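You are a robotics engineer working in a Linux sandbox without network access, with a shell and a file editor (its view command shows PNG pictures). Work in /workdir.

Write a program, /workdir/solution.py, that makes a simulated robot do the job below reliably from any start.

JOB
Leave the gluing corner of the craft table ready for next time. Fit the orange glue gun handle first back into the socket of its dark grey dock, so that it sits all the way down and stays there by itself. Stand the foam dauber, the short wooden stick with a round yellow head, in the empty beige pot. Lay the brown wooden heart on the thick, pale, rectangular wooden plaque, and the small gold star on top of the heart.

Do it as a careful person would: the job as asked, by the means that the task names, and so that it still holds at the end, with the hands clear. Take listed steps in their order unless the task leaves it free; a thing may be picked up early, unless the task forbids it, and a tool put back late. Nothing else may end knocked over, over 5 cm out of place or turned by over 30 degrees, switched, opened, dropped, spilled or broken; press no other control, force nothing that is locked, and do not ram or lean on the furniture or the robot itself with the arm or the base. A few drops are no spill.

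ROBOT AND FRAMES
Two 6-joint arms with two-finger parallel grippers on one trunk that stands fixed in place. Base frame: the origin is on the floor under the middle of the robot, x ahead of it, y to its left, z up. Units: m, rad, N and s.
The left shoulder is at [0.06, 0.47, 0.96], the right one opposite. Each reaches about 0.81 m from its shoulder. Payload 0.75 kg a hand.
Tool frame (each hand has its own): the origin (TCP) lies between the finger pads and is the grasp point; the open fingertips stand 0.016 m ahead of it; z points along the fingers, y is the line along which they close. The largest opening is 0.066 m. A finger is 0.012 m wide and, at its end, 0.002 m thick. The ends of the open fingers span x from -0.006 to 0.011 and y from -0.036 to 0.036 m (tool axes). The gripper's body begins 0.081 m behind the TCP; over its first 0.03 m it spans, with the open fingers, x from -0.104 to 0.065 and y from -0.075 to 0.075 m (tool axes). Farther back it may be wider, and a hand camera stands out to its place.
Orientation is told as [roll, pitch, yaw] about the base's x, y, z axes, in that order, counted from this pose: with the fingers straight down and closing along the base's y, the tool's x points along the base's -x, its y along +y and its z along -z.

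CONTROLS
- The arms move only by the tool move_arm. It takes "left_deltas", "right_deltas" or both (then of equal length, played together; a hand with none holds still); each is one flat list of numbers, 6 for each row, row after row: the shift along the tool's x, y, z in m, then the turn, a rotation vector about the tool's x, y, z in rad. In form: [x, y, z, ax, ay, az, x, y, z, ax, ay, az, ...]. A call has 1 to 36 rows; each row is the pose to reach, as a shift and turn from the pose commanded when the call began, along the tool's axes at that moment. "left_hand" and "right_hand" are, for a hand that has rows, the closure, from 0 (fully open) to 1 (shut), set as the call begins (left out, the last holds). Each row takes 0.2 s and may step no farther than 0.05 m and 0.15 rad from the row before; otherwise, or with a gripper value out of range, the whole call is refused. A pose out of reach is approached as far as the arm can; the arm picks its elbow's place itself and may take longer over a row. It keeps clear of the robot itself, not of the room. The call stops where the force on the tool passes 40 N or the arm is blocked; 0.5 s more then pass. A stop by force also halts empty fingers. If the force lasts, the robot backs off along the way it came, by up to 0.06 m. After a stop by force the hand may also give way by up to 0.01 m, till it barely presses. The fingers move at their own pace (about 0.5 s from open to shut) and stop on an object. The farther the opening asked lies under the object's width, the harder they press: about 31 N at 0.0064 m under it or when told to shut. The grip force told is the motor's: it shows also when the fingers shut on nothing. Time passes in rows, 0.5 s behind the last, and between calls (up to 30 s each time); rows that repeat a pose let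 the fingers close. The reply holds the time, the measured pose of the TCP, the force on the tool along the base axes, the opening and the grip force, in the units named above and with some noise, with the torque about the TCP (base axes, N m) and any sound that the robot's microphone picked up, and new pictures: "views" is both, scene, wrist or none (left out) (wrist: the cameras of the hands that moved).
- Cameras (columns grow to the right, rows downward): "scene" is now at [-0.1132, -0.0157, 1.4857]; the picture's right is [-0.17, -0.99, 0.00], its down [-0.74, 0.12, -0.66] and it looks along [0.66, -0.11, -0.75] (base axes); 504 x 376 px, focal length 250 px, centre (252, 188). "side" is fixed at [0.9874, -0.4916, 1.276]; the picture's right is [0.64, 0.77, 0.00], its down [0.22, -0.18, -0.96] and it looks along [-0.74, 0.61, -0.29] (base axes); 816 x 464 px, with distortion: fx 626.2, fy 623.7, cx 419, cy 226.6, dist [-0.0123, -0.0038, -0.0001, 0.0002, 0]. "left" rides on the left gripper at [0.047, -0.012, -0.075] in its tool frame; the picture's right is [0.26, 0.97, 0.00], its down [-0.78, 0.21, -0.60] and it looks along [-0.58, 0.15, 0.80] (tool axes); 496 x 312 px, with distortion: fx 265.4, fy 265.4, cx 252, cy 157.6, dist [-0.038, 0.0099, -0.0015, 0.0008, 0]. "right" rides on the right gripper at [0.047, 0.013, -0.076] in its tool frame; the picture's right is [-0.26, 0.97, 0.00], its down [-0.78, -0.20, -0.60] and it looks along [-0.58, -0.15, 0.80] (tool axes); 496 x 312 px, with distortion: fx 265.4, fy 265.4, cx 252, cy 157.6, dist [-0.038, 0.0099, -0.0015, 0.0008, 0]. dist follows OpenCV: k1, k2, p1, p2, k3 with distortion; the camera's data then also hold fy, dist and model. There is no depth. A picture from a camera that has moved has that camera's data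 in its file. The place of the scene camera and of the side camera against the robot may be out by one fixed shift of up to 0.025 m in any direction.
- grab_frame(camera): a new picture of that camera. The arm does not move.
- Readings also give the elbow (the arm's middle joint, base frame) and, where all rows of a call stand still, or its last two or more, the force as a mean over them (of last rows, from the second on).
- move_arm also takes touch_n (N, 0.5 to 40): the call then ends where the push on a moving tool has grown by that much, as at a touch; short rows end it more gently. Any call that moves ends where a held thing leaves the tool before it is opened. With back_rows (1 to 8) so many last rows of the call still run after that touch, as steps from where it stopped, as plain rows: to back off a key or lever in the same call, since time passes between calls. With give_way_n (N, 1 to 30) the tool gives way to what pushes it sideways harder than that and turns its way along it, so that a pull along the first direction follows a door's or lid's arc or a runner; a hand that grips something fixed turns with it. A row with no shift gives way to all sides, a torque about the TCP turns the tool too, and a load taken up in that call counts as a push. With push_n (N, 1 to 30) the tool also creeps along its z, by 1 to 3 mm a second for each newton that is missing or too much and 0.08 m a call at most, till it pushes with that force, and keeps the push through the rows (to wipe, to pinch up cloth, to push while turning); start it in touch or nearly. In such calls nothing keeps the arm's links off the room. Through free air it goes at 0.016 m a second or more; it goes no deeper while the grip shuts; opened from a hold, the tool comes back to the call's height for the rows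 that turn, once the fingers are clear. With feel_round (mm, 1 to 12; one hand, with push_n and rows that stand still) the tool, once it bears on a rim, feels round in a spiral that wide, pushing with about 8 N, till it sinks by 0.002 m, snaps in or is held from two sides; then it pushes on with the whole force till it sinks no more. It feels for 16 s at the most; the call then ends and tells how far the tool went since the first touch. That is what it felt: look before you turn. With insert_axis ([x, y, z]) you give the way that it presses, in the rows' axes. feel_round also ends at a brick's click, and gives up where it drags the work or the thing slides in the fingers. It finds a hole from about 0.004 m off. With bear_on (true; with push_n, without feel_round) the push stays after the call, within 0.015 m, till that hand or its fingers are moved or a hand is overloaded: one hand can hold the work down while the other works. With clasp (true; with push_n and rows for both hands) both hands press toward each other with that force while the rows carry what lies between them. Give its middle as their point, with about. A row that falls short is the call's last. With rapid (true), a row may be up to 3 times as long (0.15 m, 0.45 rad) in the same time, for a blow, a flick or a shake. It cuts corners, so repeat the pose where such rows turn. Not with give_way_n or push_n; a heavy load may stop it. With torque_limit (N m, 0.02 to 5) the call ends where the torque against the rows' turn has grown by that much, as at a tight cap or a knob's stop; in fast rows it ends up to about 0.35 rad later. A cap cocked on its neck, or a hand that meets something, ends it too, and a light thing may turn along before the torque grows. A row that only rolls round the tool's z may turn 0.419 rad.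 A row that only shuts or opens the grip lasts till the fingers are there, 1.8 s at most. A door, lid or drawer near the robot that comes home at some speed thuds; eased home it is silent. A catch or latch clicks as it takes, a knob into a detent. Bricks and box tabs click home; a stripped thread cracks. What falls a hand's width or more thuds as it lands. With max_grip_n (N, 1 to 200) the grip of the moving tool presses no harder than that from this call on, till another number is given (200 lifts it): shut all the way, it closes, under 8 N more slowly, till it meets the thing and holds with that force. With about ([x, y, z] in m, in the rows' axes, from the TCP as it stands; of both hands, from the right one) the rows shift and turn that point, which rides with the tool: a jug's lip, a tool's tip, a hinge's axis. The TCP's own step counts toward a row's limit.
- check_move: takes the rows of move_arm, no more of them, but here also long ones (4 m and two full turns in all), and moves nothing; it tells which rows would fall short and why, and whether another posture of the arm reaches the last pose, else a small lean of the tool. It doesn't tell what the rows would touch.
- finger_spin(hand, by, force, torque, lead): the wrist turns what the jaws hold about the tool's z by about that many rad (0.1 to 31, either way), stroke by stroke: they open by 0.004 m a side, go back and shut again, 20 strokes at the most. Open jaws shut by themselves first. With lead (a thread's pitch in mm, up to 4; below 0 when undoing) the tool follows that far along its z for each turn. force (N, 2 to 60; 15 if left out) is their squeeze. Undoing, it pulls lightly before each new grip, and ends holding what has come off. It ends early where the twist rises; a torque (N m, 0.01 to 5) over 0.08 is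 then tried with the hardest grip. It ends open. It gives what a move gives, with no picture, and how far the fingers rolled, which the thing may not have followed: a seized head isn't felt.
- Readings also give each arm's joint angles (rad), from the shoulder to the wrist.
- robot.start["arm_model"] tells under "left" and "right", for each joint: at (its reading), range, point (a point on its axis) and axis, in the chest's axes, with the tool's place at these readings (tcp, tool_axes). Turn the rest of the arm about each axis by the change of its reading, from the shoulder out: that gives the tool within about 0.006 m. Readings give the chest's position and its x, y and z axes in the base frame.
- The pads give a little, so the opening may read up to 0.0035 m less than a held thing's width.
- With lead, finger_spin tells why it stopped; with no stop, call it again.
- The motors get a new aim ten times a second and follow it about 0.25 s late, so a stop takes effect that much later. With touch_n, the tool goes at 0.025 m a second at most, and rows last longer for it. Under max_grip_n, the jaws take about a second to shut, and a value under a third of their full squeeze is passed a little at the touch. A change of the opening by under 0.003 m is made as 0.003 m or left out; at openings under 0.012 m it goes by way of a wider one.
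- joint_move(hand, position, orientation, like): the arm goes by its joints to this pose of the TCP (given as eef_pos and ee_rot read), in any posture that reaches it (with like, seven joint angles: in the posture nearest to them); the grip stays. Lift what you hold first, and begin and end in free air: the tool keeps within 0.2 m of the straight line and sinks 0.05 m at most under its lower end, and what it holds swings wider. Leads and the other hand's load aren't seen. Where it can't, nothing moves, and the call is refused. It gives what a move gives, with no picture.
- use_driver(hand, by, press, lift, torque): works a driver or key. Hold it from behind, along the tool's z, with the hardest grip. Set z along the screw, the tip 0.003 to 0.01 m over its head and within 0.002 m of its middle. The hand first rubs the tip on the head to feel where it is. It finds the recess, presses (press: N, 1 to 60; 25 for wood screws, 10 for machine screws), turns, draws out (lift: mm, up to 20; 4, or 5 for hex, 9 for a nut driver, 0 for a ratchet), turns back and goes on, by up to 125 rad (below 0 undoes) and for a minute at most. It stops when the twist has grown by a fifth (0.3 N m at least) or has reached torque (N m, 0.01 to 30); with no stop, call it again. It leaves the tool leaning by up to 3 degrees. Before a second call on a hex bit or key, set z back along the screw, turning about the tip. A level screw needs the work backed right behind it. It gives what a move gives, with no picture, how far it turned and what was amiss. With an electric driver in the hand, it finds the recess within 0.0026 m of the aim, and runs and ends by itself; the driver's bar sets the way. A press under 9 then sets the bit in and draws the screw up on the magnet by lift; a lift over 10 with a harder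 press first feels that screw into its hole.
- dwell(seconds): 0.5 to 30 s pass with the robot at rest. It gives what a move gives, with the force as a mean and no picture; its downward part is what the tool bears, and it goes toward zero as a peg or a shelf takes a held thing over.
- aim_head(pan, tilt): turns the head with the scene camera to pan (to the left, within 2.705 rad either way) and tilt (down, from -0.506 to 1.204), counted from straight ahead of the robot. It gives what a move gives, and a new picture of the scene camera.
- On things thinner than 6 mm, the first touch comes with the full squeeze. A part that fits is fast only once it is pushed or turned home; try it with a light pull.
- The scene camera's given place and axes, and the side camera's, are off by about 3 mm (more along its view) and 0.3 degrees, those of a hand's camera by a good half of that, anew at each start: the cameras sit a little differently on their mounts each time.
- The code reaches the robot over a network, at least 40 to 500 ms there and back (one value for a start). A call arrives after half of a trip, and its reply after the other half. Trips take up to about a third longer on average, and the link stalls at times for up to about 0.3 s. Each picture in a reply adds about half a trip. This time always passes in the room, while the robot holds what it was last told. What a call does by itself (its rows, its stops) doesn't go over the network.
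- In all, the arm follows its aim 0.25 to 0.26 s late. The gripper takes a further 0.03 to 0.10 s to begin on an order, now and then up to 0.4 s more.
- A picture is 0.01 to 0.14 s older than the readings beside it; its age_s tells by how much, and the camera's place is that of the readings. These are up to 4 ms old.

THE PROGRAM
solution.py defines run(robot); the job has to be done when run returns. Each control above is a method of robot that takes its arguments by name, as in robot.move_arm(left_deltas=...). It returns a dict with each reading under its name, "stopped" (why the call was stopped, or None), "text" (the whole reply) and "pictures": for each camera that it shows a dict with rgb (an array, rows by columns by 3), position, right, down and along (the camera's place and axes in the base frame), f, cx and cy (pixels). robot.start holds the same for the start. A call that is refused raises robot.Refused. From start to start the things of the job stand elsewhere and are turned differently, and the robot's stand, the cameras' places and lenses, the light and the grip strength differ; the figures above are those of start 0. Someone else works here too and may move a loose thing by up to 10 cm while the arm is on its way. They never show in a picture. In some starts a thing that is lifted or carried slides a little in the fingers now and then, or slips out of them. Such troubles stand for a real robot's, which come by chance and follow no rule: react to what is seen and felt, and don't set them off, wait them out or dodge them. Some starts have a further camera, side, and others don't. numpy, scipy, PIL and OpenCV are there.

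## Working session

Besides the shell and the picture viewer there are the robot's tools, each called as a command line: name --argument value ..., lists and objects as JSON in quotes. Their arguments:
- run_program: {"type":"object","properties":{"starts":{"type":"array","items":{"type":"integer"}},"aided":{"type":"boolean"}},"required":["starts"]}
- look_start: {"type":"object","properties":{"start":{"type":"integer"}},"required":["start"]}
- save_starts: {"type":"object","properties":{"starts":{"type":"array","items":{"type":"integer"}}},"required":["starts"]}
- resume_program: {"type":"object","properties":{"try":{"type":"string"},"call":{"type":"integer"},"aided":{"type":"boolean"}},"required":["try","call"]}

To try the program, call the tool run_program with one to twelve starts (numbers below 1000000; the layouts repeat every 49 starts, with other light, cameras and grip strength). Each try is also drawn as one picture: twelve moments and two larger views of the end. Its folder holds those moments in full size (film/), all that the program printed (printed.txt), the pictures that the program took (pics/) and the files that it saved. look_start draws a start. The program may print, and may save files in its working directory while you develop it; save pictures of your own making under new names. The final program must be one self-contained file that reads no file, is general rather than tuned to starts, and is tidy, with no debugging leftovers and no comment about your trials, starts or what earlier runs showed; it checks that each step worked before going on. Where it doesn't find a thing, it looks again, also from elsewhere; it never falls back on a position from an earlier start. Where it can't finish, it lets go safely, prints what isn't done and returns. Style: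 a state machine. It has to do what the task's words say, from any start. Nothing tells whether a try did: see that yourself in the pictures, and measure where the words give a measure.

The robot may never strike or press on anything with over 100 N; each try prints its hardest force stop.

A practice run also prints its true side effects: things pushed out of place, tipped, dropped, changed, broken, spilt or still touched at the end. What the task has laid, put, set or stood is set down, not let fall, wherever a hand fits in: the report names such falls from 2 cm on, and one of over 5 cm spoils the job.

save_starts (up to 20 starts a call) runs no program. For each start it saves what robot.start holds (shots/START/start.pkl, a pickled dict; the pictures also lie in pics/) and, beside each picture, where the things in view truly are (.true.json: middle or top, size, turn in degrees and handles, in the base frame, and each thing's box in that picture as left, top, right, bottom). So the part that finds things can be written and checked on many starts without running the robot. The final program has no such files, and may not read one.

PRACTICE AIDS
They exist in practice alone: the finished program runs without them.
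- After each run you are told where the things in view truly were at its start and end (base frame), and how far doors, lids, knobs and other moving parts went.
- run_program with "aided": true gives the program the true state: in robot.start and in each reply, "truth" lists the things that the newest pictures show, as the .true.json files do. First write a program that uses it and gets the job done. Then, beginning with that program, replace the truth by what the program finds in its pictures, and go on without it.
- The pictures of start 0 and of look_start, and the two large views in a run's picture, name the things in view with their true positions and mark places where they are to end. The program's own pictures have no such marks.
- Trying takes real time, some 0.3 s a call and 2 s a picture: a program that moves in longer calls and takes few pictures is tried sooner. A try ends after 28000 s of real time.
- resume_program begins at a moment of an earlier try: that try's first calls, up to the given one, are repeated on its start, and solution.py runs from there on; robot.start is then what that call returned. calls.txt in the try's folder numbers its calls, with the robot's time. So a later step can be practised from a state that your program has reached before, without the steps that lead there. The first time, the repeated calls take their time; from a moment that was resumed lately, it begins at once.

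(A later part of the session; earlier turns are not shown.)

run_program --starts '[139,140,161,172,180,183,188,189]' --aided false

```text
start 139: the program ran to its end; ended at 394 s after 149 calls; force stops 0; side effects: none; picture: runs/035_start139/film.png
truly, at the start (base frame, m): glue gun middle [0.57, -0.004, 0.928], turned 180.0 degrees; glue dock top [0.62, 0.15, 0.876], turned -90.0 degrees; foam dauber middle [0.379, 0.159, 0.91], turned 97.0 degrees; stir stick pot middle [0.352, 0.23, 0.9], turned 58.0 degrees; wooden heart middle [0.485, -0.009, 0.865], turned 27.0 degrees; pine plaque middle [0.332, -0.07, 0.867], turned 87.0 degrees; star charm middle [0.429, -0.104, 0.862], turned -14.0 degrees; gold foil seal middle [0.36, 0.32, 0.874], turned 180.0 degrees; gold foil seal middle [0.42, 0.32, 0.874], turned 180.0 degrees; foil seal rack middle [0.42, 0.32, 0.867], turned 180.0 degrees; gold foil seal middle [0.48, 0.32, 0.874], turned 180.0 degrees; glue gun dock power switch middle [0.56, 0.191, 0.879], slid to 0.0 (shut 0.0, open 0.012); glue gun trigger middle [0.57, 0.022, 0.938], turned to -0.0 degrees (shut 0.0, open 15.0); glue gun dock middle [0.58, 0.15, 0.881], turned -90.0 degrees; seal embosser lever middle [0.39, 0.565, 0.993], turned to -0.0 degrees (shut 0.0, open 55.0); seal embosser middle [0.39, 0.52, 0.888], turned 0.0 degrees
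truly, at the end (base frame, m): glue gun middle [0.614, 0.147, 0.944], turned -90.0 degrees; glue dock top [0.62, 0.15, 0.876], turned -90.0 degrees; foam dauber middle [0.354, 0.228, 0.914], turned 96.0 degrees; stir stick pot middle [0.352, 0.23, 0.9], turned 58.0 degrees; wooden heart middle [0.333, -0.064, 0.879], turned 38.0 degrees; pine plaque middle [0.332, -0.069, 0.867], turned 88.0 degrees; star charm middle [0.333, -0.063, 0.886], turned -3.0 degrees; seal embosser lever middle [0.39, 0.565, 0.993], turned to -0.0 degrees (shut 0.0, open 55.0); seal embosser middle [0.39, 0.52, 0.888], turned 0.0 degrees; gold foil seal middle [0.36, 0.32, 0.874], turned 180.0 degrees; gold foil seal middle [0.42, 0.32, 0.874], turned 180.0 degrees; foil seal rack middle [0.42, 0.32, 0.867], turned 180.0 degrees; gold foil seal middle [0.48, 0.32, 0.874], turned 180.0 degrees
truly, parts that move: glue gun dock power switch slides from 0 (shut) to 12 (open) mm: 0 at the start, 0 to 0 on the way, 0 at the end; glue gun trigger turns from 0 (shut) to 15 (open) degrees: -0 at the start, -0 to -0 on the way, -0 at the end; seal embosser lever turns from 0 (shut) to 55 (open) degrees: -0 at the start, -0 to -0 on the way, -0 at the end
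The gluing corner is ready.
calls 149 real 515s

start 140: the program ran to its end; ended at 499 s after 214 calls; force stops 0; side effects: none; picture: runs/035_start140/film.png
truly, at the start (base frame, m): glue gun middle [0.507, -0.158, 0.928], turned 135.0 degrees; glue dock top [0.651, -0.085, 0.876], turned -135.0 degrees; foam dauber middle [0.391, 0.053, 0.91], turned -127.0 degrees; stir stick pot middle [0.535, 0.127, 0.9], turned -54.0 degrees; wooden heart middle [0.436, -0.046, 0.865], turned -150.0 degrees; pine plaque middle [0.288, -0.085, 0.867], turned -44.0 degrees; star charm middle [0.413, -0.123, 0.862], turned 135.0 degrees; glue gun trigger middle [0.525, -0.14, 0.938], turned to -0.0 degrees (shut 0.0, open 15.0); gold foil seal middle [0.587, 0.219, 0.874], turned 135.0 degrees; gold foil seal middle [0.629, 0.177, 0.874], turned 135.0 degrees
truly, at the end (base frame, m): glue gun middle [0.647, -0.083, 0.944], turned -135.0 degrees; glue dock top [0.651, -0.085, 0.876], turned -135.0 degrees; foam dauber middle [0.535, 0.126, 0.914], turned -112.0 degrees; stir stick pot middle [0.535, 0.127, 0.9], turned -54.0 degrees; wooden heart middle [0.29, -0.085, 0.879], turned -144.0 degrees; pine plaque middle [0.289, -0.084, 0.867], turned -44.0 degrees; star charm middle [0.292, -0.087, 0.886], turned 159.0 degrees
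truly, parts that move: glue gun trigger turns from 0 (shut) to 15 (open) degrees: -0 at the start, -0 to -0 on the way, -0 at the end; glue gun dock power switch slides from 0 (shut) to 12 (open) mm: 0 at the start, 0 to 0 on the way, 0 at the end; roller embosser crank turns from 0 (shut) to 360 (open) degrees: 0 at the start, 0 to 0 on the way, 0 at the end; seal embosser lever turns from 0 (shut) to 55 (open) degrees: -0 at the start, -0 to -0 on the way, -0 at the end
The gluing corner is ready.
calls 214 real 687s

start 161: the program ran to its end; ended at 432 s after 191 calls; force stops 0; side effects: none; picture: runs/035_start161/film.png
truly, at the start (base frame, m): glue gun middle [0.57, -0.054, 0.928], turned 180.0 degrees; glue dock top [0.62, 0.1, 0.876], turned -90.0 degrees; foam dauber middle [0.44, 0.179, 0.91], turned 142.0 degrees; stir stick pot middle [0.337, 0.159, 0.9], turned -159.0 degrees; wooden heart middle [0.386, 0.012, 0.865], turned -78.0 degrees; pine plaque middle [0.344, -0.113, 0.867], turned 10.0 degrees; star charm middle [0.633, -0.16, 0.862], turned 68.0 degrees; gold foil seal middle [0.36, 0.27, 0.874], turned 180.0 degrees; gold foil seal middle [0.42, 0.27, 0.874], turned 180.0 degrees; foil seal rack middle [0.42, 0.27, 0.867], turned 180.0 degrees; gold foil seal middle [0.48, 0.27, 0.874], turned 180.0 degrees; glue gun dock power switch middle [0.56, 0.141, 0.879], slid to 0.0 (shut 0.0, open 0.012); glue gun trigger middle [0.57, -0.028, 0.938], turned to -0.0 degrees (shut 0.0, open 15.0); seal embosser lever middle [0.39, 0.515, 0.993], turned to -0.0 degrees (shut 0.0, open 55.0); glue gun dock middle [0.58, 0.1, 0.881], turned -90.0 degrees; seal embosser middle [0.39, 0.47, 0.888], turned 0.0 degrees
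truly, at the end (base frame, m): glue gun middle [0.614, 0.101, 0.944], turned -91.0 degrees; glue dock top [0.62, 0.1, 0.876], turned -90.0 degrees; foam dauber middle [0.335, 0.157, 0.914], turned 140.0 degrees; stir stick pot middle [0.337, 0.159, 0.9], turned -159.0 degrees; wooden heart middle [0.352, -0.113, 0.879], turned -79.0 degrees; pine plaque middle [0.348, -0.114, 0.867], turned 11.0 degrees; star charm middle [0.354, -0.111, 0.886], turned 92.0 degrees; seal embosser lever middle [0.39, 0.515, 0.993], turned to -0.0 degrees (shut 0.0, open 55.0); seal embosser middle [0.39, 0.47, 0.888], turned 0.0 degrees; gold foil seal middle [0.36, 0.27, 0.874], turned 180.0 degrees; gold foil seal middle [0.42, 0.27, 0.874], turned 180.0 degrees; foil seal rack middle [0.42, 0.27, 0.867], turned 180.0 degrees; gold foil seal middle [0.48, 0.27, 0.874], turned 180.0 degrees
truly, parts that move: glue gun dock power switch slides from 0 (shut) to 12 (open) mm: 0 at the start, 0 to 0 on the way, 0 at the end; glue gun trigger turns from 0 (shut) to 15 (open) degrees: -0 at the start, -0 to -0 on the way, -0 at the end; seal embosser lever turns from 0 (shut) to 55 (open) degrees: -0 at the start, -0 to -0 on the way, -0 at the end; roller embosser crank turns from 0 (shut) to 360 (open) degrees: 0 at the start, 0 to 0 on the way, 0 at the end
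GRIP: the fingers have shut to 0.020 m, which does not fit the star
The gluing corner is ready.
calls 191 real 581s

start 172: the program ran to its end; ended at 475 s after 189 calls; force stops 0; side effects: none; picture: runs/035_start172/film.png
truly, at the start (base frame, m): glue gun middle [0.57, -0.004, 0.928], turned 180.0 degrees; glue dock top [0.62, 0.15, 0.876], turned -90.0 degrees; foam dauber middle [0.412, 0.15, 0.91], turned 132.0 degrees; stir stick pot middle [0.348, 0.235, 0.9], turned 115.0 degrees; wooden heart middle [0.38, 0.055, 0.865], turned 180.0 degrees; pine plaque middle [0.348, -0.048, 0.867], turned 165.0 degrees; star charm middle [0.475, -0.071, 0.862], turned 39.0 degrees; gold foil seal middle [0.36, 0.32, 0.874], turned 180.0 degrees; gold foil seal middle [0.42, 0.32, 0.874], turned 180.0 degrees; foil seal rack middle [0.42, 0.32, 0.867], turned 180.0 degrees; gold foil seal middle [0.48, 0.32, 0.874], turned 180.0 degrees; glue gun dock power switch middle [0.56, 0.191, 0.879], slid to 0.0 (shut 0.0, open 0.012); glue gun trigger middle [0.57, 0.022, 0.938], turned to -0.0 degrees (shut 0.0, open 15.0); glue gun dock middle [0.58, 0.15, 0.881], turned -90.0 degrees; seal embosser lever middle [0.39, 0.565, 0.993], turned to -0.0 degrees (shut 0.0, open 55.0); greeting card middle [0.637, 0.285, 0.874], turned 180.0 degrees
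truly, at the end (base frame, m): glue gun middle [0.614, 0.149, 0.944], turned -91.0 degrees; glue dock top [0.62, 0.15, 0.876], turned -90.0 degrees; foam dauber middle [0.349, 0.235, 0.914], turned 128.0 degrees; stir stick pot middle [0.348, 0.235, 0.9], turned 115.0 degrees; wooden heart middle [0.349, -0.053, 0.879], turned 164.0 degrees; pine plaque middle [0.348, -0.048, 0.867], turned 165.0 degrees; star charm middle [0.35, -0.053, 0.886], turned 44.0 degrees; seal embosser lever middle [0.39, 0.565, 0.993], turned to -0.0 degrees (shut 0.0, open 55.0); seal embosser middle [0.39, 0.52, 0.888], turned 0.0 degrees; gold foil seal middle [0.36, 0.32, 0.874], turned 180.0 degrees; gold foil seal middle [0.42, 0.32, 0.874], turned 180.0 degrees; foil seal rack middle [0.42, 0.32, 0.867], turned 180.0 degrees; gold foil seal middle [0.48, 0.32, 0.874], turned 180.0 degrees
truly, parts that move: glue gun dock power switch slides from 0 (shut) to 12 (open) mm: 0 at the start, 0 to 0 on the way, 0 at the end; glue gun trigger turns from 0 (shut) to 15 (open) degrees: -0 at the start, -0 to -0 on the way, -0 at the end; seal embosser lever turns from 0 (shut) to 55 (open) degrees: -0 at the start, -0 to -0 on the way, -0 at the end; roller embosser crank turns from 0 (shut) to 360 (open) degrees: 0 at the start, 0 to 0 on the way, 0 at the end
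The gluing corner is ready.
calls 189 real 634s

start 180: the program ran to its end; ended at 444 s after 179 calls; force stops 0; side effects: none; picture: runs/035_start180/film.png
truly, at the start (base frame, m): glue gun middle [0.57, -0.003, 0.928], turned -180.0 degrees; glue dock top [0.62, 0.15, 0.876], turned -90.0 degrees; foam dauber middle [0.331, 0.121, 0.91], turned 93.0 degrees; stir stick pot middle [0.364, 0.216, 0.9], turned 35.0 degrees; wooden heart middle [0.38, 0.055, 0.865], turned -180.0 degrees; pine plaque middle [0.351, -0.049, 0.867], turned 171.0 degrees; star charm middle [0.482, 0.004, 0.862], turned -99.0 degrees; gold foil seal middle [0.36, 0.32, 0.874], turned -180.0 degrees; gold foil seal middle [0.42, 0.32, 0.874], turned -180.0 degrees; foil seal rack middle [0.42, 0.32, 0.867], turned -180.0 degrees; glue gun trigger middle [0.57, 0.023, 0.938], turned to -0.0 degrees (shut 0.0, open 15.0); gold foil seal middle [0.48, 0.32, 0.874], turned -180.0 degrees; glue gun dock power switch middle [0.56, 0.191, 0.879], slid to 0.0 (shut 0.0, open 0.012); glue gun dock middle [0.58, 0.15, 0.881], turned -90.0 degrees; seal embosser lever middle [0.39, 0.565, 0.993], turned to -0.0 degrees (shut 0.0, open 55.0); greeting card middle [0.637, 0.285, 0.874], turned -180.0 degrees
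truly, at the end (base frame, m): glue gun middle [0.614, 0.151, 0.944], turned -89.0 degrees; glue dock top [0.62, 0.15, 0.876], turned -90.0 degrees; foam dauber middle [0.364, 0.215, 0.914], turned 98.0 degrees; stir stick pot middle [0.364, 0.216, 0.9], turned 36.0 degrees; wooden heart middle [0.352, -0.05, 0.879], turned 171.0 degrees; pine plaque middle [0.351, -0.049, 0.867], turned 171.0 degrees; star charm middle [0.352, -0.054, 0.886], turned -112.0 degrees; seal embosser lever middle [0.39, 0.565, 0.993], turned to -0.0 degrees (shut 0.0, open 55.0); seal embosser middle [0.39, 0.52, 0.888], turned 0.0 degrees; gold foil seal middle [0.36, 0.32, 0.874], turned -180.0 degrees; gold foil seal middle [0.42, 0.32, 0.874], turned -180.0 degrees; foil seal rack middle [0.42, 0.32, 0.867], turned -180.0 degrees; gold foil seal middle [0.48, 0.32, 0.874], turned -180.0 degrees
truly, parts that move: glue gun trigger turns from 0 (shut) to 15 (open) degrees: -0 at the start, -0 to -0 on the way, -0 at the end; glue gun dock power switch slides from 0 (shut) to 12 (open) mm: 0 at the start, 0 to 0 on the way, 0 at the end; seal embosser lever turns from 0 (shut) to 55 (open) degrees: -0 at the start, -0 to -0 on the way, -0 at the end; roller embosser crank turns from 0 (shut) to 360 (open) degrees: 0 at the start, 0 to 0 on the way, 0 at the end
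The gluing corner is ready.
calls 179 real 619s

start 183: the program ran to its end; ended at 532 s after 218 calls; force stops 0; side effects: none; picture: runs/035_start183/film.png
truly, at the start (base frame, m): glue gun middle [0.507, -0.229, 0.928], turned 135.0 degrees; glue dock top [0.651, -0.156, 0.876], turned -135.0 degrees; foam dauber middle [0.5, 0.114, 0.91], turned -17.0 degrees; stir stick pot middle [0.547, 0.039, 0.9], turned 81.0 degrees; wooden heart middle [0.398, -0.006, 0.865], turned 165.0 degrees; pine plaque middle [0.296, -0.159, 0.867], turned 171.0 degrees; star charm middle [0.366, -0.26, 0.862], turned -159.0 degrees; glue gun trigger middle [0.525, -0.21, 0.938], turned to -0.0 degrees (shut 0.0, open 15.0); glue gun dock middle [0.622, -0.127, 0.881], turned -135.0 degrees; seal embosser lever middle [0.782, 0.301, 0.993], turned to -0.0 degrees (shut 0.0, open 55.0); gold foil seal middle [0.587, 0.148, 0.874], turned 135.0 degrees
truly, at the end (base frame, m): glue gun middle [0.646, -0.149, 0.944], turned -135.0 degrees; glue dock top [0.651, -0.156, 0.876], turned -135.0 degrees; foam dauber middle [0.546, 0.041, 0.914], turned -45.0 degrees; stir stick pot middle [0.547, 0.039, 0.9], turned 82.0 degrees; wooden heart middle [0.301, -0.153, 0.879], turned 171.0 degrees; pine plaque middle [0.296, -0.159, 0.867], turned 171.0 degrees; star charm middle [0.299, -0.156, 0.886], turned -125.0 degrees
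truly, parts that move: glue gun trigger turns from 0 (shut) to 15 (open) degrees: -0 at the start, -0 to -0 on the way, -0 at the end; seal embosser lever turns from 0 (shut) to 55 (open) degrees: -0 at the start, -0 to -0 on the way, -0 at the end; glue gun dock power switch slides from 0 (shut) to 12 (open) mm: 0 at the start, 0 to 0 on the way, 0 at the end; roller embosser crank turns from 0 (shut) to 360 (open) degrees: 0 at the start, 0 to 0 on the way, 0 at the end
GRIP: the right arm was stopped: stopped in row 9 (right hand): the held thing left the tool; the commanded pose is now the measured one
GRIP: the right arm was stopped: stopped in row 7 (right hand): the held thing left the tool; the commanded pose is now the measured one
The gluing corner is ready.
calls 218 real 720s

start 188: the program ran to its end; ended at 382 s after 166 calls; force stops 0; side effects: none; picture: runs/035_start188/film.png
truly, at the start (base frame, m): glue gun middle [0.57, -0.004, 0.928], turned 180.0 degrees; glue dock top [0.62, 0.15, 0.876], turned -90.0 degrees; foam dauber middle [0.379, 0.159, 0.91], turned 97.0 degrees; stir stick pot middle [0.352, 0.23, 0.9], turned 58.0 degrees; wooden heart middle [0.485, -0.009, 0.865], turned 27.0 degrees; pine plaque middle [0.332, -0.07, 0.867], turned 87.0 degrees; star charm middle [0.429, -0.104, 0.862], turned -14.0 degrees; gold foil seal middle [0.36, 0.32, 0.874], turned 180.0 degrees; gold foil seal middle [0.42, 0.32, 0.874], turned 180.0 degrees; foil seal rack middle [0.42, 0.32, 0.867], turned 180.0 degrees; gold foil seal middle [0.48, 0.32, 0.874], turned 180.0 degrees; glue gun dock power switch middle [0.56, 0.191, 0.879], slid to 0.0 (shut 0.0, open 0.012); glue gun trigger middle [0.57, 0.022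, 0.938], turned to -0.0 degrees (shut 0.0, open 15.0); glue gun dock middle [0.58, 0.15, 0.881], turned -90.0 degrees; seal embosser lever middle [0.39, 0.565, 0.993], turned to -0.0 degrees (shut 0.0, open 55.0); greeting card middle [0.637, 0.285, 0.874], turned 180.0 degrees
truly, at the end (base frame, m): glue gun middle [0.613, 0.15, 0.944], turned -90.0 degrees; glue dock top [0.62, 0.15, 0.876], turned -90.0 degrees; foam dauber middle [0.355, 0.231, 0.914], turned 104.0 degrees; stir stick pot middle [0.352, 0.23, 0.9], turned 58.0 degrees; wooden heart middle [0.332, -0.068, 0.879], turned 37.0 degrees; pine plaque middle [0.332, -0.07, 0.867], turned 87.0 degrees; star charm middle [0.333, -0.064, 0.886], turned 78.0 degrees; seal embosser lever middle [0.39, 0.565, 0.993], turned to -0.0 degrees (shut 0.0, open 55.0); seal embosser middle [0.39, 0.52, 0.888], turned 0.0 degrees; gold foil seal middle [0.36, 0.32, 0.874], turned 180.0 degrees; gold foil seal middle [0.42, 0.32, 0.874], turned 180.0 degrees; foil seal rack middle [0.42, 0.32, 0.867], turned 180.0 degrees; gold foil seal middle [0.48, 0.32, 0.874], turned 180.0 degrees
truly, parts that move: glue gun dock power switch slides from 0 (shut) to 12 (open) mm: 0 at the start, 0 to 0 on the way, 0 at the end; glue gun trigger turns from 0 (shut) to 15 (open) degrees: -0 at the start, -0 to -0 on the way, -0 at the end; seal embosser lever turns from 0 (shut) to 55 (open) degrees: -0 at the start, -0 to -0 on the way, -0 at the end
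GRIP: the right arm was stopped: stopped in row 9 (right hand): the held thing left the tool; the commanded pose is now the measured one
The gluing corner is ready.
calls 166 real 511s

start 189: the program ran to its end; ended at 435 s after 194 calls; force stops 0; side effects: none; picture: runs/035_start189/film.png
truly, at the start (base frame, m): glue gun middle [0.507, -0.158, 0.928], turned 135.0 degrees; glue dock top [0.651, -0.085, 0.876], turned -135.0 degrees; foam dauber middle [0.391, 0.053, 0.91], turned -127.0 degrees; stir stick pot middle [0.535, 0.127, 0.9], turned -54.0 degrees; wooden heart middle [0.436, -0.046, 0.865], turned -150.0 degrees; pine plaque middle [0.288, -0.085, 0.867], turned -44.0 degrees; star charm middle [0.413, -0.123, 0.862], turned 135.0 degrees; glue gun trigger middle [0.525, -0.14, 0.938], turned to -0.0 degrees (shut 0.0, open 15.0); gold foil seal middle [0.587, 0.219, 0.874], turned 135.0 degrees; gold foil seal middle [0.629, 0.177, 0.874], turned 135.0 degrees; foil seal rack middle [0.629, 0.177, 0.867], turned 135.0 degrees; glue gun dock power switch middle [0.637, -0.013, 0.879], slid to 0.0 (shut 0.0, open 0.012)
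truly, at the end (base frame, m): glue gun middle [0.646, -0.08, 0.944], turned -135.0 degrees; glue dock top [0.651, -0.085, 0.876], turned -135.0 degrees; foam dauber middle [0.535, 0.126, 0.914], turned -103.0 degrees; stir stick pot middle [0.535, 0.127, 0.9], turned -54.0 degrees; wooden heart middle [0.289, -0.084, 0.879], turned -144.0 degrees; pine plaque middle [0.289, -0.085, 0.867], turned -44.0 degrees; star charm middle [0.291, -0.084, 0.886], turned 148.0 degrees
truly, parts that move: glue gun trigger turns from 0 (shut) to 15 (open) degrees: -0 at the start, -0 to -0 on the way, -0 at the end; glue gun dock power switch slides from 0 (shut) to 12 (open) mm: 0 at the start, 0 to 0 on the way, 0 at the end; roller embosser crank turns from 0 (shut) to 360 (open) degrees: 0 at the start, 0 to 0 on the way, 0 at the end; seal embosser lever turns from 0 (shut) to 55 (open) degrees: -0 at the start, -0 to -0 on the way, -0 at the end
The gluing corner is ready.
calls 194 real 594s
```

```bash
cd /workdir; ls; cat dev/build.sh; wc -l src/*; ls runs 2>/dev/null | tail -5
```

```text
dev
pics
runs
shots
solution.py
src
start0
#!/bin/bash
cd /workdir; cat src/p[1-9]*.py > solution.py
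if [ "$1" != final ]; then cat dev/wrap.py >> solution.py; [ -n "$1" ] && cat "$1" >> solution.py; fi
python -c "import ast;ast.parse(open('solution.py').read())" && wc -l solution.py
   215 src/p1_geometry.py
   344 src/p2_shapes.py
   224 src/p3_pictures.py
   540 src/p4_world.py
   463 src/p5_planning.py
   149 src/p6_motion.py
   499 src/p7_job.py
  2434 total
035_start172
035_start180
035_start183
035_start188
035_start189
```

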